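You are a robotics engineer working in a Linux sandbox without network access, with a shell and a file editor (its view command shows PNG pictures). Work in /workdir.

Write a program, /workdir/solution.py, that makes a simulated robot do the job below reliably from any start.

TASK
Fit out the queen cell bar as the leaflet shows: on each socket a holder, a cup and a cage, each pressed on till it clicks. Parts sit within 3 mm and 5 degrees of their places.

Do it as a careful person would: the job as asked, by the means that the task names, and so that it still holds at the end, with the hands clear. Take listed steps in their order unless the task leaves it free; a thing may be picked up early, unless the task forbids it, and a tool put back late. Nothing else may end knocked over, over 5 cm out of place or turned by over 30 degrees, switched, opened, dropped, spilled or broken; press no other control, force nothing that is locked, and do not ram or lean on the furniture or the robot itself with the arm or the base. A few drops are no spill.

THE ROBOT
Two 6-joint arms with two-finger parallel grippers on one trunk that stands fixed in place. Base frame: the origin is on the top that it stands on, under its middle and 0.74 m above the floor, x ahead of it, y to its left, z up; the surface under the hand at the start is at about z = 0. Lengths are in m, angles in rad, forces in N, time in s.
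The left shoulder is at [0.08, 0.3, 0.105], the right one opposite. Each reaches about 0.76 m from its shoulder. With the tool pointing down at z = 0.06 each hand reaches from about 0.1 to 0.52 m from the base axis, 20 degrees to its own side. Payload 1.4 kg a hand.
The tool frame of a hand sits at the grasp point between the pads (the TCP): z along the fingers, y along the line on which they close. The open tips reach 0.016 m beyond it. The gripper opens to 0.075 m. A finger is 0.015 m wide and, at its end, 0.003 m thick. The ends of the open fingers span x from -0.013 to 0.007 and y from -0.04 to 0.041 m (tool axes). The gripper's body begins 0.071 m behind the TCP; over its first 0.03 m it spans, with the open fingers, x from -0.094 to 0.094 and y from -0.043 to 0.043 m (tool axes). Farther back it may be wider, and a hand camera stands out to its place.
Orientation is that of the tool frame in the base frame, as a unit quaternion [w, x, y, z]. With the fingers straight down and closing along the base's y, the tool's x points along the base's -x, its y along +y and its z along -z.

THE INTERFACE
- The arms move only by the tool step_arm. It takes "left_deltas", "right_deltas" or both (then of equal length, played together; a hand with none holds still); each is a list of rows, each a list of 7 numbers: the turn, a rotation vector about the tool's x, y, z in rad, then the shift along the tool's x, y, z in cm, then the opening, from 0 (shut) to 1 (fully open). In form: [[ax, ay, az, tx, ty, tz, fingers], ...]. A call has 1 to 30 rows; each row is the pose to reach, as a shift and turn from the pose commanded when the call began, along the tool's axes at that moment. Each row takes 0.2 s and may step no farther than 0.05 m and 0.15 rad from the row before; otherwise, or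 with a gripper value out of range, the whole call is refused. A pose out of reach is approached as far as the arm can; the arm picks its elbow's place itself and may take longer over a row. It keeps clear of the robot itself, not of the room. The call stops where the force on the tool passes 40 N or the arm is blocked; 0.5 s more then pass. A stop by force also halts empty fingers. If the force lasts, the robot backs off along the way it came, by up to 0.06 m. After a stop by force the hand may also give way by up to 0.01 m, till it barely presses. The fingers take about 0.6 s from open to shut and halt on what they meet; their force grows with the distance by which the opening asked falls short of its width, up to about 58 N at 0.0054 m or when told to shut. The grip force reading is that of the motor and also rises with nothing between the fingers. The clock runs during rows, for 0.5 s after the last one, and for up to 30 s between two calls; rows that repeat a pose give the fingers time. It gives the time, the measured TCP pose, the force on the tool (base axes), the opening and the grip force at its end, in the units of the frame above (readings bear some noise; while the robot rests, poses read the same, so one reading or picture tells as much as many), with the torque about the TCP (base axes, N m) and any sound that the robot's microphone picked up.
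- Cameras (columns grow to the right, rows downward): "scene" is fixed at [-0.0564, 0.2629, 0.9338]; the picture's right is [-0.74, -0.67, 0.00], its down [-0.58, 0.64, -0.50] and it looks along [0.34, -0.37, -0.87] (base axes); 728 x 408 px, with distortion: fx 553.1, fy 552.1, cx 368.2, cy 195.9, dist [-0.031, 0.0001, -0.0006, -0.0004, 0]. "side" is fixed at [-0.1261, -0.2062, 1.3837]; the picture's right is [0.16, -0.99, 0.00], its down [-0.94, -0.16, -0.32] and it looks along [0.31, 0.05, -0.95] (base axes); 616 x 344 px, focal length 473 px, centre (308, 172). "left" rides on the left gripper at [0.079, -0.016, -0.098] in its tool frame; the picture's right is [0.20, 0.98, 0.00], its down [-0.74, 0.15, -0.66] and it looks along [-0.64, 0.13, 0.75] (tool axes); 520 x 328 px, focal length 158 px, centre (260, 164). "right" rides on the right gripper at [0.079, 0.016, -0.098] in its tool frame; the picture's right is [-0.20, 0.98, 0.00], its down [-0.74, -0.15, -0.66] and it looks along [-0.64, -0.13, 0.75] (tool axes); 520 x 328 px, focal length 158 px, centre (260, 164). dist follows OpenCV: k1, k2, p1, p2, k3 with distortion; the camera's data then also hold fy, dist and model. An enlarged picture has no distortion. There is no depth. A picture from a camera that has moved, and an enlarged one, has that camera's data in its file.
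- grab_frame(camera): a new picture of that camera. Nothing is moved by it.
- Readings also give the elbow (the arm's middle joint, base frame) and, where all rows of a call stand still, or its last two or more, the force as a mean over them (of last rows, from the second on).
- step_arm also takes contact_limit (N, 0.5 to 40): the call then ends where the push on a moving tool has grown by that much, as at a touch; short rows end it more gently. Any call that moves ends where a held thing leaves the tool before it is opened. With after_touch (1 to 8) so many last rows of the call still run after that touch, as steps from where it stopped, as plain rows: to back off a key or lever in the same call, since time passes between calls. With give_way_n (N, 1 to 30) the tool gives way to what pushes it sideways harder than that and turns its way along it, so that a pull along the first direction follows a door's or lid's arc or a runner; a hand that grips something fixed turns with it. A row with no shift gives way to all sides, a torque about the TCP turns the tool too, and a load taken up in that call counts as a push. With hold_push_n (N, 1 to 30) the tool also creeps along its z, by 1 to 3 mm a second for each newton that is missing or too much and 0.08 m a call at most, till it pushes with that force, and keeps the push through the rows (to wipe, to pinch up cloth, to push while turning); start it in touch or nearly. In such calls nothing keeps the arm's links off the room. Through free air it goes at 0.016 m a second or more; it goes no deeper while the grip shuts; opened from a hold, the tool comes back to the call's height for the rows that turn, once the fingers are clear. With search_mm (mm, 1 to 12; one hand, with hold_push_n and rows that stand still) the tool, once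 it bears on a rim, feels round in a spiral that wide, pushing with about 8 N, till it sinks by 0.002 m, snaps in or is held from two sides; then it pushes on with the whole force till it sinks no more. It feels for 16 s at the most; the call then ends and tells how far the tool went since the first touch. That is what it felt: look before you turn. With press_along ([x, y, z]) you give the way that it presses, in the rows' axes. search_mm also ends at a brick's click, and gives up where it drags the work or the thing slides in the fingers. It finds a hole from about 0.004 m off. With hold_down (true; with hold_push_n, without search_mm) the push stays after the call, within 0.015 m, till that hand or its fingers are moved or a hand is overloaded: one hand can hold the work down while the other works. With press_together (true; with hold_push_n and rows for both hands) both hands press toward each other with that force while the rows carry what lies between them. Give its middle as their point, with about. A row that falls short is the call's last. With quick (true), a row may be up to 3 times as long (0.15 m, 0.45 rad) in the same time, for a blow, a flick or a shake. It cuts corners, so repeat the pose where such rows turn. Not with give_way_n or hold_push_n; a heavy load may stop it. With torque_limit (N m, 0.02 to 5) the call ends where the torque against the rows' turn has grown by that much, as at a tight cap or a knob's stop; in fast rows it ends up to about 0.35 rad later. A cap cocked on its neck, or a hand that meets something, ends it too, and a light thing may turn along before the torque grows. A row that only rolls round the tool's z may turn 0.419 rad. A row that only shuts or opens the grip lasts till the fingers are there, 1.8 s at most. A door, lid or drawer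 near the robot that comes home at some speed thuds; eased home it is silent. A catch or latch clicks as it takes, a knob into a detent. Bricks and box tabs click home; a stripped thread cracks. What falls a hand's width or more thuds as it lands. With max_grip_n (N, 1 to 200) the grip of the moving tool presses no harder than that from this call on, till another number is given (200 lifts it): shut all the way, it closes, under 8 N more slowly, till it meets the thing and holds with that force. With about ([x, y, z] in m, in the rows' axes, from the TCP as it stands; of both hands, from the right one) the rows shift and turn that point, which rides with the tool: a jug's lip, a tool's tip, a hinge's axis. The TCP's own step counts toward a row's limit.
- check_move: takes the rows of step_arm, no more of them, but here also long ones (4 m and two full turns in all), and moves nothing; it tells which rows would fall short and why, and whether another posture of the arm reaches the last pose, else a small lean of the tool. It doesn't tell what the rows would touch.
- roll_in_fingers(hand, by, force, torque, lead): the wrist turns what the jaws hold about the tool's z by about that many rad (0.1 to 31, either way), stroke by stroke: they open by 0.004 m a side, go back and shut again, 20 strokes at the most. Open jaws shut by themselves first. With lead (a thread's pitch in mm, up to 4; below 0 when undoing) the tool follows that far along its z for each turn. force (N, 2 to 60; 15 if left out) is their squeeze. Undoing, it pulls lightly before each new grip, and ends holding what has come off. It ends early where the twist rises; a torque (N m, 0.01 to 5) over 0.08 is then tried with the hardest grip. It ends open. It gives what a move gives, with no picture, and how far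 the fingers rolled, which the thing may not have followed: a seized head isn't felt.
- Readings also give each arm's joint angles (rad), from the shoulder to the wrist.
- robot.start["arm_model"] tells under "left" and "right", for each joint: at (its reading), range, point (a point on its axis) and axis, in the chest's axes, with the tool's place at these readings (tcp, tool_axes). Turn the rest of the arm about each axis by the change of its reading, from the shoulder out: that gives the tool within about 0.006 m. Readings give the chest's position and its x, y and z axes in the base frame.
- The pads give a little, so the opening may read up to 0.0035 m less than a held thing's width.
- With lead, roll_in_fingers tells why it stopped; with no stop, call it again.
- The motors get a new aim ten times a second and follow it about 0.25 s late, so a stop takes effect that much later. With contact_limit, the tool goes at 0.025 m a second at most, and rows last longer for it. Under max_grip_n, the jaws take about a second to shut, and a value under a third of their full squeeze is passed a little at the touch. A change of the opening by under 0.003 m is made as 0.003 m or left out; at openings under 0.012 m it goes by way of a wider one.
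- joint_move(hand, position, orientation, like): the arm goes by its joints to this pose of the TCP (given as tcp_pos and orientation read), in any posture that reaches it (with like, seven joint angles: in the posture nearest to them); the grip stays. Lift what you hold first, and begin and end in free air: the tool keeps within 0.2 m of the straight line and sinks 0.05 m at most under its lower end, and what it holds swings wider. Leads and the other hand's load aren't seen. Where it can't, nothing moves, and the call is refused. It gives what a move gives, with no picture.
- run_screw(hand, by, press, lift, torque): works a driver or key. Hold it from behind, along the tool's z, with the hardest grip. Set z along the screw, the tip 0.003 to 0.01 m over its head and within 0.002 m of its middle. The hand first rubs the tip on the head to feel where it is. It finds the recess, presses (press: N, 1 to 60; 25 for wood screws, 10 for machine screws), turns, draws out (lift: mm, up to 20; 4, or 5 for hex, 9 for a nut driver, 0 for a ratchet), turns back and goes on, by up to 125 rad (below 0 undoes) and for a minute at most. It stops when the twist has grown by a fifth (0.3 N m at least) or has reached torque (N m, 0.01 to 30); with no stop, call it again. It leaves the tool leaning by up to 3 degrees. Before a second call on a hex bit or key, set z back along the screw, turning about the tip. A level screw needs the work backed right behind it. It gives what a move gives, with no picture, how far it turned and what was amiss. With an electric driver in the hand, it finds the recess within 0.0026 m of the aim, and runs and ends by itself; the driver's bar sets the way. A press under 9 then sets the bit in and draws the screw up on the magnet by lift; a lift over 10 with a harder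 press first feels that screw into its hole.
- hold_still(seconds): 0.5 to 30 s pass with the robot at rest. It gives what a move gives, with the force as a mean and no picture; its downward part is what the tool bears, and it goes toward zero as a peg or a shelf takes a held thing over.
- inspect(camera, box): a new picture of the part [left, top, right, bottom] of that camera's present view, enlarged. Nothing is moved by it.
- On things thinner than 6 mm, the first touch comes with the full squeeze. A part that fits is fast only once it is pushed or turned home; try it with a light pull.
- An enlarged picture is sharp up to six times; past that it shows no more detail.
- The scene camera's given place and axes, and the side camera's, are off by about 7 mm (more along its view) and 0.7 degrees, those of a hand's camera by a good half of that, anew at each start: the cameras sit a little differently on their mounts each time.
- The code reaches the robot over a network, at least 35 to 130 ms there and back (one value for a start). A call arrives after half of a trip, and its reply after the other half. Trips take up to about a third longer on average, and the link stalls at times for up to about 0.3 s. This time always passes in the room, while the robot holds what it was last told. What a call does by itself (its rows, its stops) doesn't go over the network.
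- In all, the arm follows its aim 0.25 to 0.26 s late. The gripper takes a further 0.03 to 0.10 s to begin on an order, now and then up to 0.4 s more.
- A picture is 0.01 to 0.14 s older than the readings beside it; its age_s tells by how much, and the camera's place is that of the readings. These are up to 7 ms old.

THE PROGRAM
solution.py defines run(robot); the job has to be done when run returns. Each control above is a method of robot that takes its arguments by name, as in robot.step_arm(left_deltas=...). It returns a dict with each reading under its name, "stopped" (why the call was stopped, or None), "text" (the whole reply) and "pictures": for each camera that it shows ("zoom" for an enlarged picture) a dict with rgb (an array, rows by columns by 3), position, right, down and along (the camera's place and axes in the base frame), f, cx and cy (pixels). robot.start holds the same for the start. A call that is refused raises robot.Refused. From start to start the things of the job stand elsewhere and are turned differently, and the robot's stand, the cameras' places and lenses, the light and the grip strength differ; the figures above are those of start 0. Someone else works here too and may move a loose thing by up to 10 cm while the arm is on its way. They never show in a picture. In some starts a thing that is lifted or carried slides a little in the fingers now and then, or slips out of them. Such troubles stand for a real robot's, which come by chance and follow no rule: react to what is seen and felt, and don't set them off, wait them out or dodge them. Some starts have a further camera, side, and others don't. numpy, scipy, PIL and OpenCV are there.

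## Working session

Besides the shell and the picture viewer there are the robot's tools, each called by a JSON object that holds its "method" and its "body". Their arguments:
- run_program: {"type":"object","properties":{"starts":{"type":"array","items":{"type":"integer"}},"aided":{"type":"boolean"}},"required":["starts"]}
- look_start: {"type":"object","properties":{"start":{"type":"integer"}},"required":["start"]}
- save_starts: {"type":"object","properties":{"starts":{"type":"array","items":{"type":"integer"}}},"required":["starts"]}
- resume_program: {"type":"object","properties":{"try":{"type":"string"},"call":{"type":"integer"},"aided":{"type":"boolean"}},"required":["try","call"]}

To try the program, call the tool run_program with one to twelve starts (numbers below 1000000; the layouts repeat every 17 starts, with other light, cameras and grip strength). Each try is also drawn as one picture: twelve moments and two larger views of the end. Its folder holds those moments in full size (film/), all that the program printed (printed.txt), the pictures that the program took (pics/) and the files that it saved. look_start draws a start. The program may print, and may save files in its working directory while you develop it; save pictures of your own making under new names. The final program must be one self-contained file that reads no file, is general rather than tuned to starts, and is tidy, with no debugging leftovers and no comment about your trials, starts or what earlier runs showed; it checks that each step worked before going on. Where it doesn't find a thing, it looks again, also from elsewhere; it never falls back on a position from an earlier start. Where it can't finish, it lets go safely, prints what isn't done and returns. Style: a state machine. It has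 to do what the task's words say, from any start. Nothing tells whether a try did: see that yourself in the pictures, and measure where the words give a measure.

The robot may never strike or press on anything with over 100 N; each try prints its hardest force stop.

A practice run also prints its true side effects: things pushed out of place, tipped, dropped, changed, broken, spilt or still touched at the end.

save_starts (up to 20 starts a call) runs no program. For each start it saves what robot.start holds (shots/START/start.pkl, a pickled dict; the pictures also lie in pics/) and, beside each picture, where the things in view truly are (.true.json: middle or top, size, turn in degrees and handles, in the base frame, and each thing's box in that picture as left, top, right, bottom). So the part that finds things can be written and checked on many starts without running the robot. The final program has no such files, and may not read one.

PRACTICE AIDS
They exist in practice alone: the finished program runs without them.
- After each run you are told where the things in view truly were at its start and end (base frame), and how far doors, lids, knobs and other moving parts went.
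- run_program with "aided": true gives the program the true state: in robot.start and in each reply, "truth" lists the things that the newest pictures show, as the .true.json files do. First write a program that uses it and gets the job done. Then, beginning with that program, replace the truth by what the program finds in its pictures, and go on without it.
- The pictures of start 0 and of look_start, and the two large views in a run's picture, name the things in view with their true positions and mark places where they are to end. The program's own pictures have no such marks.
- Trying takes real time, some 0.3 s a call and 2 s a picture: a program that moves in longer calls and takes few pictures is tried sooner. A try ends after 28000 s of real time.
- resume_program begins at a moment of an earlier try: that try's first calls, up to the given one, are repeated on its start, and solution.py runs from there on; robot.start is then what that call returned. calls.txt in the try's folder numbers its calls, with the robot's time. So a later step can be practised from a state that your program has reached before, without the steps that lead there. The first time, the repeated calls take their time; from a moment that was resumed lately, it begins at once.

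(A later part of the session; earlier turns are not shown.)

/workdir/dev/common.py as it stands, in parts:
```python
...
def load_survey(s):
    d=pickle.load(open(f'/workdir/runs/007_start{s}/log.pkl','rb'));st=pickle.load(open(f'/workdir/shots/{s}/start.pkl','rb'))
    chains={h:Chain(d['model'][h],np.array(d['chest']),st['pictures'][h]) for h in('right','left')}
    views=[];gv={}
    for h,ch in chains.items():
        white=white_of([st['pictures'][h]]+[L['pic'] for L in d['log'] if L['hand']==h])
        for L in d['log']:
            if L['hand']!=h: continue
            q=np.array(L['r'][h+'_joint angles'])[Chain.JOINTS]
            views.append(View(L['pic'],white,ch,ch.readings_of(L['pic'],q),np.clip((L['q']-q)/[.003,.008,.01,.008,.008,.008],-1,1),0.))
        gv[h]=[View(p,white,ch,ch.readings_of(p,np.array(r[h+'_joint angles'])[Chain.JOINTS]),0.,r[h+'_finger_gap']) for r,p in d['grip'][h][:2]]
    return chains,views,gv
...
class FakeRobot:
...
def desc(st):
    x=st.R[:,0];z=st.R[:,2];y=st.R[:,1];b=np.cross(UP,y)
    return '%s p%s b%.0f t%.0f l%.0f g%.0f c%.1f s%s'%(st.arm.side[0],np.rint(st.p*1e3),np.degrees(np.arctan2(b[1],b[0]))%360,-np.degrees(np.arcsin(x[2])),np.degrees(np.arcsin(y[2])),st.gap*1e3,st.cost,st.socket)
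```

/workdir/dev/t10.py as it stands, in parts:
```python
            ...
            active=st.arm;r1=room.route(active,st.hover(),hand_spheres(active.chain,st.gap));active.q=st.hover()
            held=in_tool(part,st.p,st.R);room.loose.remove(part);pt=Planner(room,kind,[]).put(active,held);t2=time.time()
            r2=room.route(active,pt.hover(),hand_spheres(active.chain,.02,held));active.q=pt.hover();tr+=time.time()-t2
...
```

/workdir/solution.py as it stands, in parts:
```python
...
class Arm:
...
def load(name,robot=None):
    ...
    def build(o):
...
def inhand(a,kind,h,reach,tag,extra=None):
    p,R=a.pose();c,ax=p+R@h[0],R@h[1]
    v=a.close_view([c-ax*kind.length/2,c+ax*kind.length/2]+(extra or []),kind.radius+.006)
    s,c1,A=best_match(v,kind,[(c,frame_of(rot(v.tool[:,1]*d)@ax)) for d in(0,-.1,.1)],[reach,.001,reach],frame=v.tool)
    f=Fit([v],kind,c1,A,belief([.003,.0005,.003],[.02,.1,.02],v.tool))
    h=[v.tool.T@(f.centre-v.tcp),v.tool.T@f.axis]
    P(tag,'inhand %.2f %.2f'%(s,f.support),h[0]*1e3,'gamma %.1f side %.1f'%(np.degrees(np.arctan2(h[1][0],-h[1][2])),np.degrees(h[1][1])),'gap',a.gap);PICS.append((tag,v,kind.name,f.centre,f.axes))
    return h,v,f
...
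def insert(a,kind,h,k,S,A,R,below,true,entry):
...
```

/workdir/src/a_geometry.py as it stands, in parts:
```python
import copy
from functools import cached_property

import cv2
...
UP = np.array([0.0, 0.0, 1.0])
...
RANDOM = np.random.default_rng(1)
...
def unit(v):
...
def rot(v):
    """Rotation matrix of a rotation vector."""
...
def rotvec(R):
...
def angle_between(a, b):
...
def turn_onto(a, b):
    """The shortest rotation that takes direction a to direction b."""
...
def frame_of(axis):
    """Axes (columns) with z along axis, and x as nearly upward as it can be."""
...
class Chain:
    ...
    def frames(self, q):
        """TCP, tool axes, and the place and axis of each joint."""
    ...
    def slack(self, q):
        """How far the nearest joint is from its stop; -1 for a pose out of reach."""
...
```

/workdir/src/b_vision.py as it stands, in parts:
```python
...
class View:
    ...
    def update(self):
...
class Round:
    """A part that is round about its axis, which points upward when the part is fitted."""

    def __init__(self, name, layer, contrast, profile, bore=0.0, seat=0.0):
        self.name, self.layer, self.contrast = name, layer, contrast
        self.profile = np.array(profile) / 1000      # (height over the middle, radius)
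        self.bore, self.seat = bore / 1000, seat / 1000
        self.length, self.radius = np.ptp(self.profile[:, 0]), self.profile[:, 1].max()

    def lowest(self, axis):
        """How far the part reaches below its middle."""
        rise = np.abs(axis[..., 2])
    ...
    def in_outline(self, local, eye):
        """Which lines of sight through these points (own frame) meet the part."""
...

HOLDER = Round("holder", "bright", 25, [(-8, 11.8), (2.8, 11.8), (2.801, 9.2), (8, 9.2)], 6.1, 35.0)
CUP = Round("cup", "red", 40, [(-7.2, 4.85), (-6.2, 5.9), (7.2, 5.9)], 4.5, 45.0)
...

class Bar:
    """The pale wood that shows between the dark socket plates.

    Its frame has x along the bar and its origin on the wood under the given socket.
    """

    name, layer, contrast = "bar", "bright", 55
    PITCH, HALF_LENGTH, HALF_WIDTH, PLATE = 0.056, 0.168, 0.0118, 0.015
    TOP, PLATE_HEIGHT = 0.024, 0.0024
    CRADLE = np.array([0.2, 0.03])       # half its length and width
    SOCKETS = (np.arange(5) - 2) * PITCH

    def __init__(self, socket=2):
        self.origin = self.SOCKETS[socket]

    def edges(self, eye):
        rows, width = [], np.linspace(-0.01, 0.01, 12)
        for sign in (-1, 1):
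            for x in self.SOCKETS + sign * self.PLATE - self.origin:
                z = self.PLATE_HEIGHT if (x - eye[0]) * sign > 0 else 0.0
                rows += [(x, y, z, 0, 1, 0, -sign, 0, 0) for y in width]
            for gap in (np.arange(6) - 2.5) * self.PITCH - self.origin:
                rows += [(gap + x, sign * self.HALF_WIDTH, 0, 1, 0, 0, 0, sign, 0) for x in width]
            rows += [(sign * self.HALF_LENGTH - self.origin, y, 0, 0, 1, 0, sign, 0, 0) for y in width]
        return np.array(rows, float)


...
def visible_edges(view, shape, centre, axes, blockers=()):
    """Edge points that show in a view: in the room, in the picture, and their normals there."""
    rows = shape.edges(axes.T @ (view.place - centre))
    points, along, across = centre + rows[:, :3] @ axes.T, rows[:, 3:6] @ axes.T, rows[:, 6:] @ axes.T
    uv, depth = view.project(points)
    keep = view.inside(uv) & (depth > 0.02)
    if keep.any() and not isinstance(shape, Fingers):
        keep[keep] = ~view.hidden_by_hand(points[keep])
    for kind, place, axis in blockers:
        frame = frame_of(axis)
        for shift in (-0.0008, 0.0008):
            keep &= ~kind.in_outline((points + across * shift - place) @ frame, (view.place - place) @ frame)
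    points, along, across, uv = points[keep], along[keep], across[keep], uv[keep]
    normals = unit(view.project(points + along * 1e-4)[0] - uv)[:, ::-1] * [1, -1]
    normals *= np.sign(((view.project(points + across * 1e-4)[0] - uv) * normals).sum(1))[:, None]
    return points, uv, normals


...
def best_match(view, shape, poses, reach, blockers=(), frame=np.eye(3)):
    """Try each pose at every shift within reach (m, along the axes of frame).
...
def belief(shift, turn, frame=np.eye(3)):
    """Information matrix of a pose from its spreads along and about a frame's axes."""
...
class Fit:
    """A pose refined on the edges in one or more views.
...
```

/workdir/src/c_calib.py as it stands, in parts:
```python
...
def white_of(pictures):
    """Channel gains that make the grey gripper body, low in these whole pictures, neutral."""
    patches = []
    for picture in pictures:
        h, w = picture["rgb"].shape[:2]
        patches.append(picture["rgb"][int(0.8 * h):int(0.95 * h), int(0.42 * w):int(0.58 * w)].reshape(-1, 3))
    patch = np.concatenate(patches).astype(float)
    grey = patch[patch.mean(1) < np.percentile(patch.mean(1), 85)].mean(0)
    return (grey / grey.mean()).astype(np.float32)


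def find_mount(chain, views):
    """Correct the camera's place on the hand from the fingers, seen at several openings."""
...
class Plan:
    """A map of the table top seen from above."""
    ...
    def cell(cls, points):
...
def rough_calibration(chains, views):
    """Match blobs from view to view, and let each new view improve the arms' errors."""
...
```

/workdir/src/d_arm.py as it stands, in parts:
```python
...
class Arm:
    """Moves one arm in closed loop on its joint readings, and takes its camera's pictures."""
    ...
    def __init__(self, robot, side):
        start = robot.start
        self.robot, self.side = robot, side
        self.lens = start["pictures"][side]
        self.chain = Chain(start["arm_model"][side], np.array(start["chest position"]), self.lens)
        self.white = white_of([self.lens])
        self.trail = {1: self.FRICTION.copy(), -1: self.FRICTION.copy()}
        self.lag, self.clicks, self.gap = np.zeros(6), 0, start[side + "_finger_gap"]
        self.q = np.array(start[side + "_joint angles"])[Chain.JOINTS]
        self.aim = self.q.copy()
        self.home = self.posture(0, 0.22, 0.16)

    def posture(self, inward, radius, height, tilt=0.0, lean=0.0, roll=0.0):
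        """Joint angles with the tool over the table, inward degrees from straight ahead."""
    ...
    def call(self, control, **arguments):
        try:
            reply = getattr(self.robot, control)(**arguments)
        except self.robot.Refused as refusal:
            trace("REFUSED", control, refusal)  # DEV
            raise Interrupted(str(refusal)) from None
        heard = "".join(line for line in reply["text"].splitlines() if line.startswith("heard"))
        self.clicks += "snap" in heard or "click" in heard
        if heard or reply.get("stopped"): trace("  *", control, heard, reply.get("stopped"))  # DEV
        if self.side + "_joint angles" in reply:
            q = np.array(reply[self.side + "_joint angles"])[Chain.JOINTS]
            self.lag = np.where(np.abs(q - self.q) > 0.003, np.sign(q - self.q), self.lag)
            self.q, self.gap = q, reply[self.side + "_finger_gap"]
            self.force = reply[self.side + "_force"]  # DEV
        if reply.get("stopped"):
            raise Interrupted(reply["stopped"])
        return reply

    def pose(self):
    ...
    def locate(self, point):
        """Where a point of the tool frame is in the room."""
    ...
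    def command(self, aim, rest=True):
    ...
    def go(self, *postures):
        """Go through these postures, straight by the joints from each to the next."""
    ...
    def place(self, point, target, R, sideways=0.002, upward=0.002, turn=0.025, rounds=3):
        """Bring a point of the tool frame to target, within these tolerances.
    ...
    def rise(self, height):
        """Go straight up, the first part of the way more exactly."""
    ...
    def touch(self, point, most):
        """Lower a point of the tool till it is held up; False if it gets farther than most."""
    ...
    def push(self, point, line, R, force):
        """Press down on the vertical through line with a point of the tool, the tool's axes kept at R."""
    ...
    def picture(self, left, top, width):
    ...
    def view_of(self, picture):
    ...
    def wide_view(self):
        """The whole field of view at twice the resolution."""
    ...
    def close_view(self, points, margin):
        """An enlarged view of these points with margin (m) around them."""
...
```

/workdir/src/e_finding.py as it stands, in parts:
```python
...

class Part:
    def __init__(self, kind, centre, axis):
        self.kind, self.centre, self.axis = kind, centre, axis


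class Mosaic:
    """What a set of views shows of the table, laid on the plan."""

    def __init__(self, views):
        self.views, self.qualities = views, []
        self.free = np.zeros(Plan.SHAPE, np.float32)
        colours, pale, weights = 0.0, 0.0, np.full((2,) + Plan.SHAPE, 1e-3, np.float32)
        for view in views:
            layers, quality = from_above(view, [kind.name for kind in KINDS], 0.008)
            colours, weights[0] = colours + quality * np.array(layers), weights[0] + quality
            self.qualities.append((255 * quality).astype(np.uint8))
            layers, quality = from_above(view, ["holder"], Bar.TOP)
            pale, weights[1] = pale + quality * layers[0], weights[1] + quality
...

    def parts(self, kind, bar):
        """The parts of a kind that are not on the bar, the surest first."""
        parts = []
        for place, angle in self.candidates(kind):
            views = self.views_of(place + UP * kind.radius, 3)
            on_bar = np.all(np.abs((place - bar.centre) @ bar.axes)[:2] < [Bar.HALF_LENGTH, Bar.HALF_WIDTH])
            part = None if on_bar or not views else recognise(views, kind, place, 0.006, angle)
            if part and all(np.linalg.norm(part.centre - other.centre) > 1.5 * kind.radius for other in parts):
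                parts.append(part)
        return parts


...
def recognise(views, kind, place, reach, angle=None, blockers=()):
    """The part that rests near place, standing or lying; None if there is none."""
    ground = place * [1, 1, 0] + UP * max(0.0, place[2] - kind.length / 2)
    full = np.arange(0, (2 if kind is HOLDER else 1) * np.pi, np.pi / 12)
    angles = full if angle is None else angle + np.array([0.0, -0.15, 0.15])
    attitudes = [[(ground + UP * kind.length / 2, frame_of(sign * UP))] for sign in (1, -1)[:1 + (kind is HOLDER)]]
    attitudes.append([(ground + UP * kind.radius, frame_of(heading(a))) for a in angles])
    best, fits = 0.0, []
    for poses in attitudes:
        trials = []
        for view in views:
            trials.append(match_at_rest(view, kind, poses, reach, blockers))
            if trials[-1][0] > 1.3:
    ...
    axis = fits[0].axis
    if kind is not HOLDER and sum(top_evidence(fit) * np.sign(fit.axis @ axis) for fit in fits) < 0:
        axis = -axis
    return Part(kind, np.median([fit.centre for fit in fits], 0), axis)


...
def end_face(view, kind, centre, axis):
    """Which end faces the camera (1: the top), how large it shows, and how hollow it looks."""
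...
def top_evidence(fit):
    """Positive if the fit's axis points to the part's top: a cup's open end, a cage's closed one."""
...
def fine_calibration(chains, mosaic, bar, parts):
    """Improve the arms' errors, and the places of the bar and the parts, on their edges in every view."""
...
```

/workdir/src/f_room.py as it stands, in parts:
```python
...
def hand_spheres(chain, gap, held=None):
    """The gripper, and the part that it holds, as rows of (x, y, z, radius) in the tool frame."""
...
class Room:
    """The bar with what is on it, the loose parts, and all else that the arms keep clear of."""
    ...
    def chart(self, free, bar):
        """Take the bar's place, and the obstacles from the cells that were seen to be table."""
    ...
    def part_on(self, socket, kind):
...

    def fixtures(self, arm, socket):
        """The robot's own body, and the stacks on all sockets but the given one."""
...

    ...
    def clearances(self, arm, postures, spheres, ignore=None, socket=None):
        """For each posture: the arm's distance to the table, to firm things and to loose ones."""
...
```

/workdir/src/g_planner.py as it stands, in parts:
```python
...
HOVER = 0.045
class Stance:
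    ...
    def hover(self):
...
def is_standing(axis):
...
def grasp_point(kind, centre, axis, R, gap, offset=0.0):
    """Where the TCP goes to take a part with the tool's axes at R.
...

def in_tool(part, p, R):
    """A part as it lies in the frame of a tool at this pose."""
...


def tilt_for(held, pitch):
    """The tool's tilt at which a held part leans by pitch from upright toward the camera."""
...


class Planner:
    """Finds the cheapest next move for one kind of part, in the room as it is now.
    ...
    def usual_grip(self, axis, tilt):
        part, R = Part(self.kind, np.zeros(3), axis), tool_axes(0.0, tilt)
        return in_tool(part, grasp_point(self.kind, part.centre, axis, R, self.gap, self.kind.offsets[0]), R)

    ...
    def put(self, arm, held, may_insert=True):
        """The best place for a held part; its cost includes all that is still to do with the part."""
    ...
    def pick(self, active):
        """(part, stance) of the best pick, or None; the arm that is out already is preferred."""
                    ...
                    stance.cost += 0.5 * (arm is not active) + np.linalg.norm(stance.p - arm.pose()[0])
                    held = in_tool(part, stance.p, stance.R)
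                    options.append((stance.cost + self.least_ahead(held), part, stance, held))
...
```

```bash
cd /workdir
python3 - <<'E'
import re
p='src/b_vision.py';s=open(p).read()
a=s.index('HOLDER = Round("holder"');b=s.index('class Bar:')
s=s[:a]+'''class Kind(Round):
    """A kind of part, and how it is handled (mm, degrees, N).

    tips: height of the fingertips over the table when it stands, and when it lies.
    offsets: how far from its middle a lying one may be taken.
    least_tilt, most_lean: limits of the tool's tilt, and of its own lean, when it is stood up.
    entry: how far over its seat it meets what it goes onto.
    """

    def __init__(self, *shape, tips, offsets, least_tilt, most_lean, entry, squeeze):
        super().__init__(*shape)
        self.tips, self.offsets, self.entry = np.array(tips) / 1000, np.array(offsets) / 1000, entry / 1000
        self.least_tilt, self.most_lean, self.squeeze = np.radians(least_tilt), np.radians(most_lean), squeeze


STUD = Round("stud", "bright", 25, [(-3.75, 8.15), (2.9, 8.15), (3.75, 7.4)], 0.0, 30.25)
HOLDER = Kind("holder", "bright", 25, [(-8, 11.8), (2.8, 11.8), (2.801, 9.2), (8, 9.2)], 6.1, 35.0,
              tips=(2.2, 3.0), offsets=(2,), least_tilt=-38, most_lean=15, entry=7.0, squeeze=45)
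CUP = Kind("cup", "red", 40, [(-7.2, 4.85), (-6.2, 5.9), (7.2, 5.9)], 4.5, 45.0,
           tips=(7.5, 0.7), offsets=(3.5,), least_tilt=-38, most_lean=15, entry=5.2, squeeze=25)
CAGE = Kind("cage", "orange", 50, [(-33, 11.45), (31.5, 11.45), (33, 9.5)], 9.7, 70.8,
            tips=(48.0, 4.5), offsets=(8, 22, -22), least_tilt=-52, most_lean=5, entry=5.2, squeeze=35)
KINDS = (HOLDER, CUP, CAGE)


'''+s[b:]
s=s.replace('''    """A part that is round about its axis, which points upward when the part is fitted."""

    def __init__(self, name, layer, contrast, profile, bore=0.0, seat=0.0):''','''    """A thing that is round about its axis, which points upward when it is fitted (mm).

    seat is the height of its middle over the table when it is fitted.
    """

    def __init__(self, name, layer, contrast, profile, bore, seat):''')
open(p,'w').write(s)

p='src/c_calib.py';s=open(p).read()
s=s.replace('''    for picture in pictures:
        h, w = picture["rgb"].shape[:2]
        patches.append(picture["rgb"][int(0.8 * h):int(0.95 * h), int(0.42 * w):int(0.58 * w)].reshape(-1, 3))''','''    for pixels in pictures:
        h, w = pixels.shape[:2]
        patches.append(pixels[int(0.8 * h):int(0.95 * h), int(0.42 * w):int(0.58 * w)].reshape(-1, 3))''')
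open(p,'w').write(s)
p='src/d_arm.py';s=open(p).read()
s=s.replace('white_of([self.lens])','white_of([self.lens["rgb"]])')
s=s.replace('''        if heard or reply.get("stopped"): trace("  *", control, heard, reply.get("stopped"))  # DEV
''','''        dev_call(self, control, reply, heard)  # DEV
''')
open(p,'w').write(s)
p='dev/common.py';s=open(p).read()
s=s.replace("white_of([st['pictures'][h]]+[L['pic'] for L in d['log'] if L['hand']==h])","white_of([st['pictures'][h]['rgb']]+[L['pic']['rgb'] for L in d['log'] if L['hand']==h])")
open(p,'w').write(s)

p='src/e_finding.py';s=open(p).read()
s=s.replace('''class Part:
    def __init__(self, kind, centre, axis):
        self.kind, self.centre, self.axis = kind, centre, axis
''','''class Part:
    """A part in the room or in a tool's frame; evidence tells how surely its axis points to its top."""

    def __init__(self, kind, centre, axis, evidence=0.0):
        self.kind, self.centre, self.axis, self.evidence = kind, centre, axis, evidence

    @property
    def ends(self):
        """Its foot and its top."""
        return self.centre + np.outer([-0.5, 0.5], self.axis) * self.kind.length

    def in_tool(self, p, R):
        return Part(self.kind, R.T @ (self.centre - p), R.T @ self.axis, self.evidence)

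    def in_room(self, p, R):
        return Part(self.kind, p + R @ self.centre, R @ self.axis, self.evidence)
''')
s=s.replace('''    def parts(self, kind, bar):
        """The parts of a kind that are not on the bar, the surest first."""''','''    def parts(self, kind, bar, blockers=()):
        """The parts of a kind that are not on the bar, the surest first."""''')
s=s.replace("recognise(views, kind, place, 0.006, angle)","recognise(views, kind, place, 0.006, angle, blockers)")
s=s.replace('''    if kind is not HOLDER and sum(top_evidence(fit) * np.sign(fit.axis @ axis) for fit in fits) < 0:
        axis = -axis
    return Part(kind, np.median([fit.centre for fit in fits], 0), axis)''','''    evidence = 1.0 if kind is HOLDER else sum(top_evidence(fit) * np.sign(fit.axis @ axis) for fit in fits)
    return Part(kind, np.median([fit.centre for fit in fits], 0), axis if evidence >= 0 else -axis, abs(evidence))''')
open(p,'w').write(s)

p='src/b_vision.py';s=open(p).read()
s=s.replace('''    for kind, place, axis in blockers:
        frame = frame_of(axis)
        for shift in (-0.0008, 0.0008):
            keep &= ~kind.in_outline((points + across * shift - place) @ frame, (view.place - place) @ frame)''','''    for part in blockers:
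        frame, sight = frame_of(part.axis), points - view.place
        near = np.linalg.norm(np.cross(unit(sight), part.centre - view.place), axis=1) < part.kind.length + 0.005
        for shift in (-0.0008, 0.0008) if (keep & near).any() else ():
            keep &= ~part.kind.in_outline((points + across * shift - part.centre) @ frame,
                                          (view.place - part.centre) @ frame)''')
open(p,'w').write(s)

p='src/g_planner.py';s=open(p).read()
a=s.index('def in_tool(part');b=s.index('def tilt_for')
s=s[:a]+s[b:]
s=s.replace("return in_tool(part, grasp_point(","return part.in_tool(grasp_point(").replace("held = in_tool(part, stance.p, stance.R)","held = part.in_tool(stance.p, stance.R)")
open(p,'w').write(s)
p='dev/t10.py';s=open(p).read();s=s.replace("in_tool(part,st.p,st.R)","part.in_tool(st.p,st.R)");open(p,'w').write(s)

p='src/f_room.py';s=open(p).read()
s=s.replace('''    def fixtures(self, arm, socket):''','''    def fitted(self):
        """All that stands on the bar."""
        return [self.part_on(k, kind) for k, count in enumerate(self.filled) for kind in KINDS[:count] or (STUD,)]

    def fixtures(self, arm, socket):''')
open(p,'w').write(s)
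p='src/a_geometry.py';s=open(p).read()
s=s.replace("import copy\n","import copy\nfrom collections import Counter\n")
open(p,'w').write(s)
E
cat > src/h_job.py <<'E'


# ---------------------------------------------------------------- the job

# Where a hand looks from: degrees inward, radius, height, tilt, lean and roll.
LOOKOUTS = np.array([(0, 0.22, 0.16, 0, 0, 0), (0, 0.31, 0.14, -0.2, -0.3, 0.4), (30, 0.32, 0.13, 0, 0.25, -0.5),
                     (55, 0.33, 0.15, 0, -0.2, 0.3), (65, 0.19, 0.13, -0.15, 0, -0.4), (30, 0.2, 0.12, 0.35, 0, 0.6),
                     (30, 0.22, 0.1, -0.1, 0.35, 0), (-35, 0.3, 0.15, 0, 0, -0.3), (-60, 0.19, 0.14, -0.25, 0, 0.3)])


class Job:
    """The state machine: each state is a method that returns the next one.

    survey -> choose -> approach -> grasp -> carry -> set_down -> choose ...
                                                   -> align -> press -> release -> choose ...
    A part that is missing leads to search, a move that is cut short to recover.
    """

    MOST_VISITS = {"survey": 3, "search": 12, "choose": 140, "grasp": 80, "carry": 140, "recover": 25}

    def __init__(self, robot):
        self.arms = [Arm(robot, side) for side in ("right", "left")]
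        self.room, self.arm = Room(self.arms), self.arms[0]
        self.bar = self.free = None
        self.part = None           # the loose part that is to be taken
        self.seen = None           # that part, as the hand's camera last saw it
        self.held = None           # the part in the fingers, in the tool's frame
        self.stance = None         # the pose that the tool is heading for
        self.site = None           # the socket's place and the bar's axes, as the hand's camera last saw them
        self.shunned = []          # postures in which something has failed
        self.searched = False      # whether the table was searched since a part last went missing
        self.misses = 0            # presses of the held part that didn't click
        self.visits = Counter()

    def work(self):
        state = self.survey
        while state:
            name = state.__name__
            self.visits[name] += 1
            if self.visits[name] > self.MOST_VISITS.get(name, np.inf):
                state = self.finish
            dev_state(self, state)  # DEV
            try:
                state = state()
            except Interrupted:
                state = None if state == self.finish else self.recover
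        for kind, needed in zip(KINDS, range(1, 4)):
            if (self.room.filled < needed).any():
                print(f"Not done: no {kind.name} on sockets {(np.flatnonzero(self.room.filled < needed) + 1).tolist()}.")

    # ------------------------------------------------------------ helpers

    def planner(self, kind):
        return Planner(self.room, kind, self.shunned)

    def shun(self):
        self.shunned.append((self.stance.arm, self.stance.hover()))

    def travel(self, goal):
        """Take the arm that is out to a posture; False if there is no clear way."""
        route = self.room.route(self.arm, goal, hand_spheres(self.arm.chain, self.arm.gap, self.held))
        if route:
            self.arm.go(*route)
        return bool(route)

    def park(self):
        if not self.travel(self.arm.home):
            self.arm.rise(0.06)
            return self.travel(self.arm.home)
        return True

    def bring_out(self, arm):
        """Make this the arm that is out; the other one waits at home."""
        if arm is not self.arm and self.park():
            self.arm = arm
        return arm is self.arm

    def follow(self, reach, ground=None):
        """Measure the part that is to be taken anew; the table's height is known if it was touched."""
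        seen, kind = self.seen, self.seen.kind
        view = self.arm.close_view(seen.ends, kind.radius + reach + 0.002)
        _, centre, axes = best_match(view, kind, [(seen.centre, frame_of(seen.axis))], [reach, reach, 0.002])
        slope = 0.004 if is_standing(seen.axis) or kind is not CAGE else 0.03
        expected = seen.centre if ground is None else np.r_[seen.centre[:2], ground + kind.lowest(seen.axis)]
        fit = Fit([view], kind, centre, axes, belief([0.01, 0.01, 0.002 if ground is None else 0.0003],
                                                     [slope, slope, 0.1]), expected=expected)
        dev_fit(self, "follow", view, fit)  # DEV
        self.seen = Part(kind, fit.centre, fit.axis, seen.evidence)
        return fit.support > 0.45

    def still_held(self):
        """Whether the fingers are on the part; one that they have lost is looked for."""
        if self.held and self.arm.gap < 1.4 * self.held.kind.radius:
            self.held, self.searched = None, False
        return bool(self.held)

    def measure_held(self, reach=0.002, blockers=()):
        """See where the held part lies in the fingers; gives the fit."""
        p, R = self.arm.pose()
        part, kind = self.held.in_room(p, R), self.held.kind
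        view = self.arm.close_view(part.ends, kind.radius + 0.006)
        for span, turns in ((reach, (0, -0.08, 0.08)), (0.012, np.arange(-0.6, 0.61, 0.1))):
            poses = [(part.centre, frame_of(rot(R[:, 1] * turn) @ part.axis)) for turn in turns]
            _, centre, axes = best_match(view, kind, poses, [span, 0.001, span], blockers, R)
            frame = np.column_stack([np.cross(R[:, 1], part.axis), R[:, 1], part.axis])
            loose = 1 if span == reach else 4
            fit = Fit([view], kind, centre, axes, belief(loose * np.array([0.001, 0.001, 0.003]), [0.02, 0.05, 0.02], frame),
                      blockers, expected=part.centre)
            dev_fit(self, "held", view, fit)  # DEV
            if fit.support > 0.55:
                self.held = Part(kind, fit.centre, fit.axis, part.evidence).in_tool(view.tcp, view.tool)
                break
        return fit

    def measure_site(self, reach, views=()):
        """See where the socket is; False if the bar doesn't show there."""
        (place, axes), shape = self.site, Bar(self.stance.socket)
        view = self.arm.close_view(place + np.outer([-0.075, 0.075], axes[:, 0]), 0.02)
        shift = place - self.room.sockets[self.stance.socket]
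        blockers = [Part(part.kind, part.centre + shift, UP) for part in self.room.fitted()]
        blockers += [self.held.in_room(view.tcp, view.tool)] if self.held else []
        _, centre, _ = best_match(view, shape, [(place, axes)], reach, blockers)
        fit = Fit([view, *views], shape, centre, axes, belief(0.006, 0.015), blockers)
        dev_fit(self, "site", view, fit, blockers)  # DEV
        if fit.support > 0.6:
            self.site = (fit.centre, fit.axes)
        return fit.support > 0.6

    def seat(self, kind):
        """Where the foot of a part is when it is home on the socket."""
        return self.site[0] + UP * (kind.seat - kind.length / 2 - Bar.TOP)

    def let_go(self, gap, rise):
        self.arm.command(self.arm.q)
        self.held = None
        self.arm.fingers(gap)
        self.arm.rise(rise)

    # ------------------------------------------------------------ states

    def survey(self):
        """Look the table over with both hands, calibrate them on what they see, and chart the room."""
        views, chains = [], [arm.chain for arm in self.arms]
        for arm in self.arms:
            arm.go(arm.home)
            fingers = []
            for gap in (Arm.FULL_GAP, 0.025):
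                arm.fingers(gap)
                fingers.append(arm.view_of(arm.picture(190, 110, 140)))
            arm.fingers(0.0)
            wide = []
            for lookout in LOOKOUTS[:None if arm.side == "right" else -2]:
                arm.go(arm.posture(*lookout + (self.visits["survey"] > 1) * RANDOM.normal(0, [5, 0, 0, 0.1, 0.1, 0.2])))
                wide.append(arm.wide_view())
            arm.go(arm.home)
            arm.white[:] = white_of([view.pixels for view in wide])
            support = find_mount(arm.chain, fingers)
            trace("mount", arm.side, support, arm.chain.mount_shift * 1e3)  # DEV
            views += wide
        dev_save("survey", self, views)  # DEV
        rough_calibration(chains, views)
        mosaic = Mosaic(views)
        bar = mosaic.bar()
        if bar is None:
            return self.survey
        self.room.loose = [part for kind in KINDS for part in mosaic.parts(kind, bar)]
        fine_calibration(chains, mosaic, bar, self.room.loose)
        mosaic = Mosaic(views)
        self.bar, self.free = mosaic.bar() or bar, mosaic.free
        self.room.chart(self.free, self.bar)
        dev_survey(self)  # DEV
        return self.choose

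    def search(self):
        """Look the table over again, from new places that are clear."""
        views = []
        for arm in sorted(self.arms, key=lambda arm: arm is not self.arm):
            if not self.bring_out(arm):
                continue
            arm.fingers(0.0)
            for lookout in LOOKOUTS:
                varied = lookout + RANDOM.normal(0, [9, 0.025, 0.015, 0.12, 0.12, 0.35], (30, 6))
                goals = np.array([arm.posture(*row) for row in varied])
                goals = goals[arm.chain.slack(goals) > 0.05]
                goals = goals[self.room.clearances(arm, goals, hand_spheres(arm.chain, 0.0)).min(0) > 0.03]
                if len(goals) and self.travel(goals[0]):
                    views.append(arm.wide_view())
        if views:
            mosaic = Mosaic(views)
            found = [part for kind in KINDS[self.room.filled.min():]
                     for part in mosaic.parts(kind, self.bar, self.room.fitted())]
            self.room.loose = found + [
                part for part in self.room.loose if mosaic.free[Plan.cell(part.centre)] < 0.5
                and all(np.linalg.norm(part.centre - other.centre) > 0.015 for other in found if other.kind is part.kind)]
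            self.free = np.maximum(self.free, mosaic.free)
            self.room.chart(self.free, self.bar)
        self.searched = True
        dev_survey(self)  # DEV
        return self.choose

    def choose(self):
        """Pick the next part: first all holders, then all cups, then all cages."""
        stage = self.room.filled.min()
        if stage == len(KINDS):
            return self.finish
        known = Counter(part.kind for part in self.room.loose)
        if not self.searched and any(known[kind] < (self.room.filled <= k).sum() for k, kind in enumerate(KINDS)):
            return self.search
        choice = self.planner(KINDS[stage]).pick(self.arm)
        if choice is None:
            return self.search
        self.part, self.stance = choice
        dev_plan(self, self.part)  # DEV
        return self.approach

    def approach(self):
        """Go over the part, and see that it lies as it did."""
        part, kind = self.part, self.part.kind
        if self.bring_out(self.stance.arm):
            self.arm.fingers(self.stance.gap)
        if self.arm is not self.stance.arm or not self.travel(self.stance.hover()):
            trace("  no route")  # DEV
            self.shun()
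            return self.choose
        view = self.arm.close_view(part.ends, kind.radius + 0.02)
        seen = recognise([view], kind, part.centre, 0.016)
        dev_seen(self, view, part, seen)  # DEV
        if seen is None:
            self.room.loose.remove(part)
            self.searched = False
            self.shun()
            return self.choose
        evidence = seen.evidence + min(part.evidence, 0.5) * seen.axis @ part.axis
        seen.axis, seen.evidence = (seen.axis, evidence) if evidence >= 0 else (-seen.axis, -evidence)
        if np.linalg.norm(seen.centre - part.centre) > 0.009 or angle_between(seen.axis, part.axis) > 0.25:
            part.centre, part.axis = np.r_[seen.centre[:2], kind.lowest(seen.axis)], seen.axis
            part.evidence = seen.evidence
            return self.choose
        self.seen = seen
        return self.grasp

    def grasp(self):
        """Go down on the part by sight, shut the fingers on it and lift it."""
        arm, part, kind, stance = self.arm, self.part, self.part.kind, self.stance
        grip = part.in_tool(stance.p, stance.R).centre
        standing = is_standing(part.axis)
        if standing:
            self.seen.axis = UP * np.sign(self.seen.axis[2])

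        def move(height, sideways, upward):
            R = stance.R if standing else turn_onto(part.axis, self.seen.axis) @ stance.R
            arm.place(grip, self.seen.centre + UP * height, R, sideways, upward, rounds=4)

        move(0.022, 0.0015, 0.002)
        found, ground = self.follow(0.004), None
        if found and kind is CUP:
            spheres = hand_spheres(arm.chain, arm.gap)
            lowest = spheres[np.argmin(spheres[:, :3] @ stance.R[2] - spheres[:, 3])]
            move(0.004 - (kind.tips[0] if standing else 0.0), 0.0015, 0.0015)
            if arm.touch(lowest[:3], 0.009):
                ground = arm.locate(lowest[:3])[2] - lowest[3]
                found = self.follow(0.003, ground)
        elif found:
            move(0.0, 0.001, 0.001)
            found = self.follow(0.003)
        if found:
            move(0.0, 0.001, 0.001)
            found = self.follow(0.002, ground)
        if found:
            arm.fingers(0.0, kind.squeeze)
            found = min(abs(arm.gap + 0.0008 - width) for width in (2 * kind.radius, kind.length)) < 0.002
        trace("  grip", found, arm.gap, "want", grip * 1e3, "seen", self.seen.in_tool(*arm.pose()).centre * 1e3)  # DEV
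        if not found:
            self.let_go(stance.gap, stance.rise)
            self.shun()
            return self.choose
        self.held, self.misses = self.seen.in_tool(*arm.pose()), 0
        self.held.centre[1] = 0.0
        if abs(self.held.axis[1]) < 0.7:
            self.held.axis = unit(self.held.axis * [1, 0, 1])
        self.room.loose.remove(part)
        arm.rise(stance.rise)
        if not self.still_held():
            return self.choose
        self.measure_held(0.003)
        return self.carry

    def carry(self):
        """Take the held part over a socket, or over the spot where it is to be set down."""
        before = self.held
        stance = self.planner(before.kind).put(self.arm, before, self.misses < 4)
        if stance.cost == np.inf:
            return self.finish
        self.stance = stance
        dev_plan(self, before)  # DEV
        if not self.travel(stance.hover()):
            trace("  no route")  # DEV
            self.shun()
            return self.carry
        if not self.still_held():
            return self.choose
        self.measure_held()
        if np.linalg.norm(self.held.centre - before.centre) > 0.004 or angle_between(self.held.axis, before.axis) > 0.08:
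            return self.carry
        return self.set_down if stance.socket is None else self.align

    def set_down(self):
        """Put the held part on the table, to take it anew."""
        arm, stance, kind = self.arm, self.stance, self.held.kind
        part = self.held.in_room(stance.p, stance.R)
        low = self.held.centre - stance.R[2] * kind.lowest(part.axis)
        spot = stance.p + stance.R @ low
        arm.place(low, spot + UP * 0.022, stance.R, 0.003, 0.003)
        arm.place(low, spot + UP * 0.005, stance.R, 0.003, 0.0015)
        arm.touch(low, 0.014)
        part = self.held.in_room(*arm.pose())
        part.axis = UP * np.sign(part.axis[2]) if is_standing(part.axis) else unit(part.axis * [1, 1, 0])
        part.centre[2] = kind.lowest(part.axis)
        self.room.loose.append(part)
        self.let_go(stance.gap, stance.rise)
        return self.choose

    def align(self):
        """Bring the held part's foot just over its seat, by sight of both."""
        arm, kind = self.arm, self.held.kind
        self.site = (self.room.sockets[self.stance.socket], self.room.bar_axes)
        if not self.measure_site(0.012):
            self.shun()
            return self.carry
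        low = kind.entry + 0.003
        for height in (low + 0.009, low, low, low, low):
            R = turn_onto(self.stance.R @ self.held.axis, UP) @ self.stance.R
            arm.place(self.held.ends[0], self.seat(kind) + UP * height, R, 0.0005 if height == low else 0.001,
                      0.0012, 0.015, rounds=5)
            if not self.still_held():
                return self.choose
            fit = self.measure_held()
            self.measure_site(0.003, fit.views)
            miss = arm.locate(self.held.ends[0]) - self.seat(kind)
            dev_miss(self, "align", miss)  # DEV
            if height == low and np.hypot(*miss[:2]) < 0.0006:
                break
        return self.press

    def press(self):
        """Press the held part down, harder and harder, till it clicks."""
        arm, kind = self.arm, self.held.kind
        foot, clicks, line = self.held.ends[0], arm.clicks, self.seat(kind)
        R = arm.pose()[1]
        arm.touch(foot, kind.entry + 0.004)
        dev_look(self, "touched")  # DEV
        for force in (10, 15, 20, 25, 30):
            arm.push(foot, line, R, force)
            trace("  push", force, (arm.locate(foot) - line) * 1e3, arm.force, arm.clicks - clicks)  # DEV
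            if arm.clicks > clicks:
                dev_look(self, "clicked")  # DEV
                return self.release
        dev_look(self, "stuck")  # DEV
        self.misses += 1
        arm.command(arm.q)
        arm.rise(self.stance.rise - 0.005)
        if not self.still_held():
            return self.choose
        self.measure_held(0.004)
        return self.carry

    def release(self):
        """Let go of the part that has clicked, and see that it sits on its socket."""
        kind, socket = self.held.kind, self.stance.socket
        self.let_go(self.stance.gap, self.stance.rise + 0.005)
        self.room.filled[socket] += 1
        self.measure_site(0.003)
        part = Part(kind, self.seat(kind) + UP * kind.length / 2, UP)
        view = self.arm.close_view(part.ends, kind.radius + 0.006)
        fit = Fit([view], kind, part.centre, frame_of(UP), belief(0.002, 0.03))
        dev_fit(self, "seated", view, fit)  # DEV
        dev_miss(self, "seated", fit.centre - part.centre, kind)  # DEV
        return self.choose

    def recover(self):
        """Take the push off after a move that was cut short, and get clear."""
        if self.bar is None:
            return self.survey
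        self.arm.command(self.arm.q)
        was_held = self.held
        if self.stance and bool(was_held) == self.still_held():
            self.shun()
        if was_held and not self.held or self.arm.gap < 0.03 and not self.held and self.stance:
            self.arm.fingers(self.stance.gap)
        self.arm.rise(0.025)
        return self.carry if self.held else self.choose

    def finish(self):
        """Put down what is still held, and take the hands clear."""
        if self.still_held():
            self.stance = self.planner(self.held.kind).put(self.arm, self.held, may_insert=False)
            if self.stance.cost < np.inf and self.travel(self.stance.hover()):
                self.set_down()
            else:
                self.arm.touch(self.held.centre, 0.15)
                self.let_go(2 * self.held.kind.radius + 0.012, HOVER)
        if self.bar is not None:
            self.park()
        return None


def run(robot):
    Job(robot).work()
E
cat > dev/trace.py <<'E'


# ======== dev only
import os, pickle, time, resource, traceback
np.set_printoptions(precision=2, suppress=True, linewidth=220)
DEV = dict(calls=0, truth=None, n=0, offset=np.zeros(3), t0=time.time(), time=0)
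def trace(*a): print(*[('%.4f' % x if isinstance(x, float) else x) for x in a], file=open('log.txt', 'a'))
def dev_call(arm, control, reply, heard):
    DEV['calls'] += 1; DEV['time'] = reply.get('time_s', DEV['time'])
    if reply.get('truth'): DEV['truth'] = reply['truth']; DEV['truth_call'] = DEV['calls']
    if heard or reply.get('stopped'): trace('  *', control, heard, reply.get('stopped'))
def dev_truth(kind, near):
    T = [t for t in DEV['truth'] or [] if t['name'].endswith(kind.name)]
    if not T: return None
    t = min(T, key=lambda t: np.linalg.norm(np.array(t['centre']) - DEV['offset'] - near))
    return np.array(t['centre']), t['tilt']
def dev_tr(kind, near):
    t = dev_truth(kind, near)
    return '' if t is None else 'TRUE-est %s tilt %d' % ((t[0] - DEV['offset'] - near) * 1e3, t[1])
def dev_state(job, state):
    trace('[%s] call %d t %.0f cpu %.0f mem %.0f filled %s' % (state.__name__, DEV['calls'], DEV['time'], time.process_time(), resource.getrusage(0).ru_maxrss / 1e3, job.room.filled))
    if state.__name__ in ('choose', 'carry'):
        os.makedirs('ck', exist_ok=True)
        pickle.dump((state.__name__, dev_pack(job), DEV), open('ck/%d.pkl' % DEV['calls'], 'wb'))
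def dev_part(p): return p and (p.kind.name, p.centre, p.axis, p.evidence)
def dev_pack(job):
    arms = [{k: (v.__dict__ if k == 'chain' else v) for k, v in a.__dict__.items() if k not in ('robot', 'lens')} for a in job.arms]
    return dict(arms=arms, arm=job.arms.index(job.arm), bar=job.bar and (job.bar.centre, job.bar.axes), free=None if job.free is None else np.packbits(job.free >= 0.5),
                loose=[dev_part(p) for p in job.room.loose], filled=job.room.filled, held=dev_part(job.held), misses=job.misses,
                shunned=[(job.arms.index(a), q) for a, q in job.shunned], searched=job.searched, visits=job.visits)
def dev_unpack(job, d):
    KN = {k.name: k for k in KINDS}
    for a, x in zip(job.arms, d['arms']):
        x = dict(x); a.chain.__dict__.update(x.pop('chain')); a.__dict__.update(x)
    job.arm = job.arms[d['arm']]
    class B: centre, axes = d['bar']
    job.bar = B; job.free = np.unpackbits(d['free']).reshape(Plan.SHAPE).astype(np.float32)
    job.room.loose = [Part(KN[p[0]], *p[1:]) for p in d['loose']]; job.room.filled = d['filled'].copy()
    job.held = d['held'] and Part(KN[d['held'][0]], *d['held'][1:]); job.misses = d['misses']
    job.shunned = [(job.arms[i], q) for i, q in d['shunned']]; job.searched = d['searched']; job.visits = d['visits']
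    job.room.chart(job.free, job.bar)
def dev_view(v): return dict(pixels=cv2.imencode('.png', v.pixels)[1], white=v.white, f=v.f, centre=v.centre, q=v.q, lag=v.lag, gap=v.gap, side='right' if v.chain.given_mount[0][1] > 0 else 'left')
def dev_save(name, job, views):
    pickle.dump((dev_pack(job), [dev_view(v) for v in views]), open('%s%d.pkl' % (name, DEV['calls']), 'wb'))
def dev_survey(job):
    r = job.arm.robot.inspect(camera='scene', box=[0, 0, 728, 408]); DEV['calls'] += 1
    DEV['truth'] = r.get('truth')
    if DEV['truth'] and not DEV['offset'].any():
        for _ in range(2): DEV['offset'] = DEV['offset'] + np.median([dev_truth(p.kind, p.centre)[0] - DEV['offset'] - p.centre for p in job.room.loose], 0) * [1, 1, 0]
    c = job.bar.centre + DEV['offset']
    DEV['bar'] = np.array([np.rint((c[0] - .135) / .05) * .05 + .135, np.rint((c[1] + .23) / .05) * .05 - .23, .024])
    trace('bar', job.bar.centre * 1e3, 'offset', DEV['offset'] * 1e3, 'true', DEV['bar'] * 1e3, Counter(p.kind.name for p in job.room.loose))
    for p in job.room.loose: trace('   ', p.kind.name, p.centre * 1e3, p.axis, 'ev %.2f' % p.evidence, dev_tr(p.kind, p.centre))
def dev_desc(st):
    x = st.R[:, 0]; y = st.R[:, 1]; b = np.cross(UP, y)
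    return '%s p%s b%.0f t%.0f l%.0f g%.0f c%.1f s%s' % (st.arm.side[0], np.rint(st.p * 1e3), np.degrees(np.arctan2(b[1], b[0])) % 360, -np.degrees(np.arcsin(x[2])), np.degrees(np.arcsin(y[2])), st.gap * 1e3, st.cost, st.socket)
def dev_plan(job, part): trace('  PLAN', part.kind.name, part.centre * 1e3, part.axis, dev_desc(job.stance))
def dev_pic(job, tag, view, shape, centre, axes, blockers=(), extra=None):
    DEV['n'] += 1; os.makedirs('dbg', exist_ok=True)
    name = shape and (shape.name if not isinstance(shape, Bar) else int(np.argmin(np.abs(Bar.SOCKETS - shape.origin))))
    d = dev_view(view); d.pop('pixels'); d['call'] = DEV['shot'].get(id(view), DEV['calls'])
    pickle.dump(dict(tag=tag, view=d, shape=name, centre=centre, axes=axes, blockers=[dev_part(b) for b in blockers], extra=extra, truth=DEV['truth'], offset=DEV['offset']), open('dbg/%04d.pkl' % DEV['n'], 'wb'))
    cv2.imwrite('dbg/%04d.png' % DEV['n'], view.pixels[:, :, ::-1])
    return '#%d' % DEV['n']
DEV['shot'] = {}
def dev_fit(job, tag, view, fit, blockers=()):
    n = dev_pic(job, tag, view, fit.shape, fit.centre, fit.axes, blockers)
    if tag == 'site': return trace('  site', n, 'sup %.2f n %d' % (fit.support, fit.count), fit.centre * 1e3, np.degrees(rotvec(fit.axes @ job.room.bar_axes.T)))
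    c, a = view.tool.T @ (fit.centre - view.tcp), view.tool.T @ fit.axis
    trace('  ' + tag, n, 'sup %.2f n %d' % (fit.support, fit.count), fit.centre * 1e3, 'tool', c * 1e3, 'gamma %.1f side %.1f' % (np.degrees(np.arctan2(a[0], -a[2])), np.degrees(a[1])), 'gap %.1f' % (view.gap * 1e3), dev_tr(fit.shape, fit.centre))
def dev_seen(job, view, part, seen):
    p = seen or part
    n = dev_pic(job, 'seen' if seen else 'UNSEEN', view, p.kind, p.centre, frame_of(p.axis), extra=dev_part(part))
    face = end_face(view, p.kind, p.centre, p.axis)
    trace('  seen' if seen else '  UNSEEN', n, p.centre * 1e3, 'moved', (p.centre - part.centre) * 1e3, 'turned %.0f' % np.degrees(angle_between(p.axis, part.axis)), 'ev %.2f was %.2f' % (p.evidence, part.evidence), 'face', np.array(face), dev_tr(p.kind, p.centre))
def dev_miss(job, tag, miss, kind=None):
    kind = kind or job.held.kind
    seat = DEV['bar'] + job.room.bar_axes[:, 0].round() * Bar.SOCKETS[job.stance.socket] + UP * (kind.seat - Bar.TOP)
    t = dev_truth(kind, seat - DEV['offset'])
    est = ''
    if job.held:
        h = job.held.in_room(*job.arm.pose()); est = 'centre %s tilt %.1f' % ((h.centre - job.seat(kind) - UP * kind.length / 2) * 1e3, np.degrees(angle_between(h.axis, job.site[1][:, 2])))
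    trace('  >' + tag, kind.name, 'miss', miss * 1e3, est, 'cam', job.arm.pose()[1][:2, 0], '' if t is None else 'TRUE %s tilt %d' % ((t[0] - seat) * 1e3, t[1]))
def dev_look(job, tag):
    held, site = job.held, job.site
    fit = job.measure_held(0.003); job.measure_site(0.002, fit.views)
    dev_miss(job, tag, job.arm.locate(job.held.ends[0]) - job.seat(held.kind))
    job.held, job.site = held, site
RESUME = None
def run(robot):
    job = Job(robot)
    try:
        if RESUME:
            name, d, dev = pickle.load(open(RESUME, 'rb')); DEV.update(dev); dev_unpack(job, d)
            job.survey = getattr(job, name)
        job.work()
    except Exception:
        trace(traceback.format_exc()); raise
    trace('END', job.room.filled, dict(job.visits), 'calls', DEV['calls'], 'real %.0f' % (time.time() - DEV['t0']))
    print('END', job.room.filled, dict(job.visits))
E
cat > build.py <<'E'
import glob,sys,re
src=''.join(open(f).read() for f in sorted(glob.glob('/workdir/src/*.py')))
args=sys.argv[1:]
if '--final' in args:
    src=''.join(l for l in src.splitlines(True) if not l.rstrip().endswith('# DEV'))
else:
    src+=open('/workdir/dev/trace.py').read()
    for a in args:
        src+=('\nRESUME=%r\n'%a) if a.endswith('.pkl') else open(a).read()
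open('/workdir/solution.py','w').write(src)
compile(src,'solution.py','exec')
E
python3 build.py; python3 -m pyflakes solution.py 2>&1 | head
python3 - <<'E'
import sys; sys.path.insert(0,'/workdir/dev')
from common import *
for h in('right','left'):
    a=Arm(FakeRobot(0),h)
    for L in LOOKOUTS:
        q=a.posture(*L);print(h,L,a.chain.frames(q)[0]*1e3,'%.2f'%a.chain.slack(q))
E
```

```text
python3.13: No module named pyflakes
right [0.   0.22 0.16 0.   0.   0.  ] [ 280.  -300.1  160. ] 0.08
right [ 0.    0.31  0.14 -0.2  -0.3   0.4 ] [ 370.  -300.1  140. ] -0.13
right [30.    0.32  0.13  0.    0.25 -0.5 ] [ 337.13 -140.1   130.  ] 0.13
right [55.    0.33  0.15  0.   -0.2   0.3 ] [249.28 -29.78 150.  ] 0.03
right [65.    0.19  0.13 -0.15  0.   -0.4 ] [ 140.3 -127.9  130. ] 0.09
right [30.    0.2   0.12  0.35  0.    0.6 ] [ 233.21 -200.1   120.  ] 0.48
right [30.    0.22  0.1  -0.1   0.35  0.  ] [ 250.53 -190.1   100.  ] 0.21
right [-35.     0.3    0.15   0.     0.    -0.3 ] [ 305.75 -472.17  150.  ] 0.08
right [-60.     0.19   0.14  -0.25   0.     0.3 ] [ 155.   -464.64  140.  ] -0.02
left [0.   0.22 0.16 0.   0.   0.  ] [280.  299.9 160. ] 0.08
left [ 0.    0.31  0.14 -0.2  -0.3   0.4 ] [370.  299.9 140. ] -0.13
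left [30.    0.32  0.13  0.    0.25 -0.5 ] [337.13 139.9  130.  ] 0.13
left [55.    0.33  0.15  0.   -0.2   0.3 ] [249.28  29.58 150.  ] 0.03
left [65.    0.19  0.13 -0.15  0.   -0.4 ] [140.3 127.7 130. ] 0.09
left [30.    0.2   0.12  0.35  0.    0.6 ] [233.21 199.9  120.  ] 0.49
left [30.    0.22  0.1  -0.1   0.35  0.  ] [250.53 189.9  100.  ] 0.21
left [-35.     0.3    0.15   0.     0.    -0.3 ] [305.75 471.97 150.  ] 0.08
left [-60.     0.19   0.14  -0.25   0.     0.3 ] [155.   464.44 140.  ] -0.02
```

```bash
cd /workdir; sed -i 's/(0, 0.31, 0.14, -0.2, -0.3, 0.4)/(0, 0.31, 0.13, -0.05, -0.3, 0.4)/; s/(-60, 0.19, 0.14, -0.25, 0, 0.3)/(-60, 0.19, 0.13, -0.2, 0, 0.3)/; s/(55, 0.33, 0.15, 0, -0.2, 0.3)/(55, 0.33, 0.14, 0, -0.2, 0.3)/' src/h_job.py; python3 build.py
```

```text
(no output)
```

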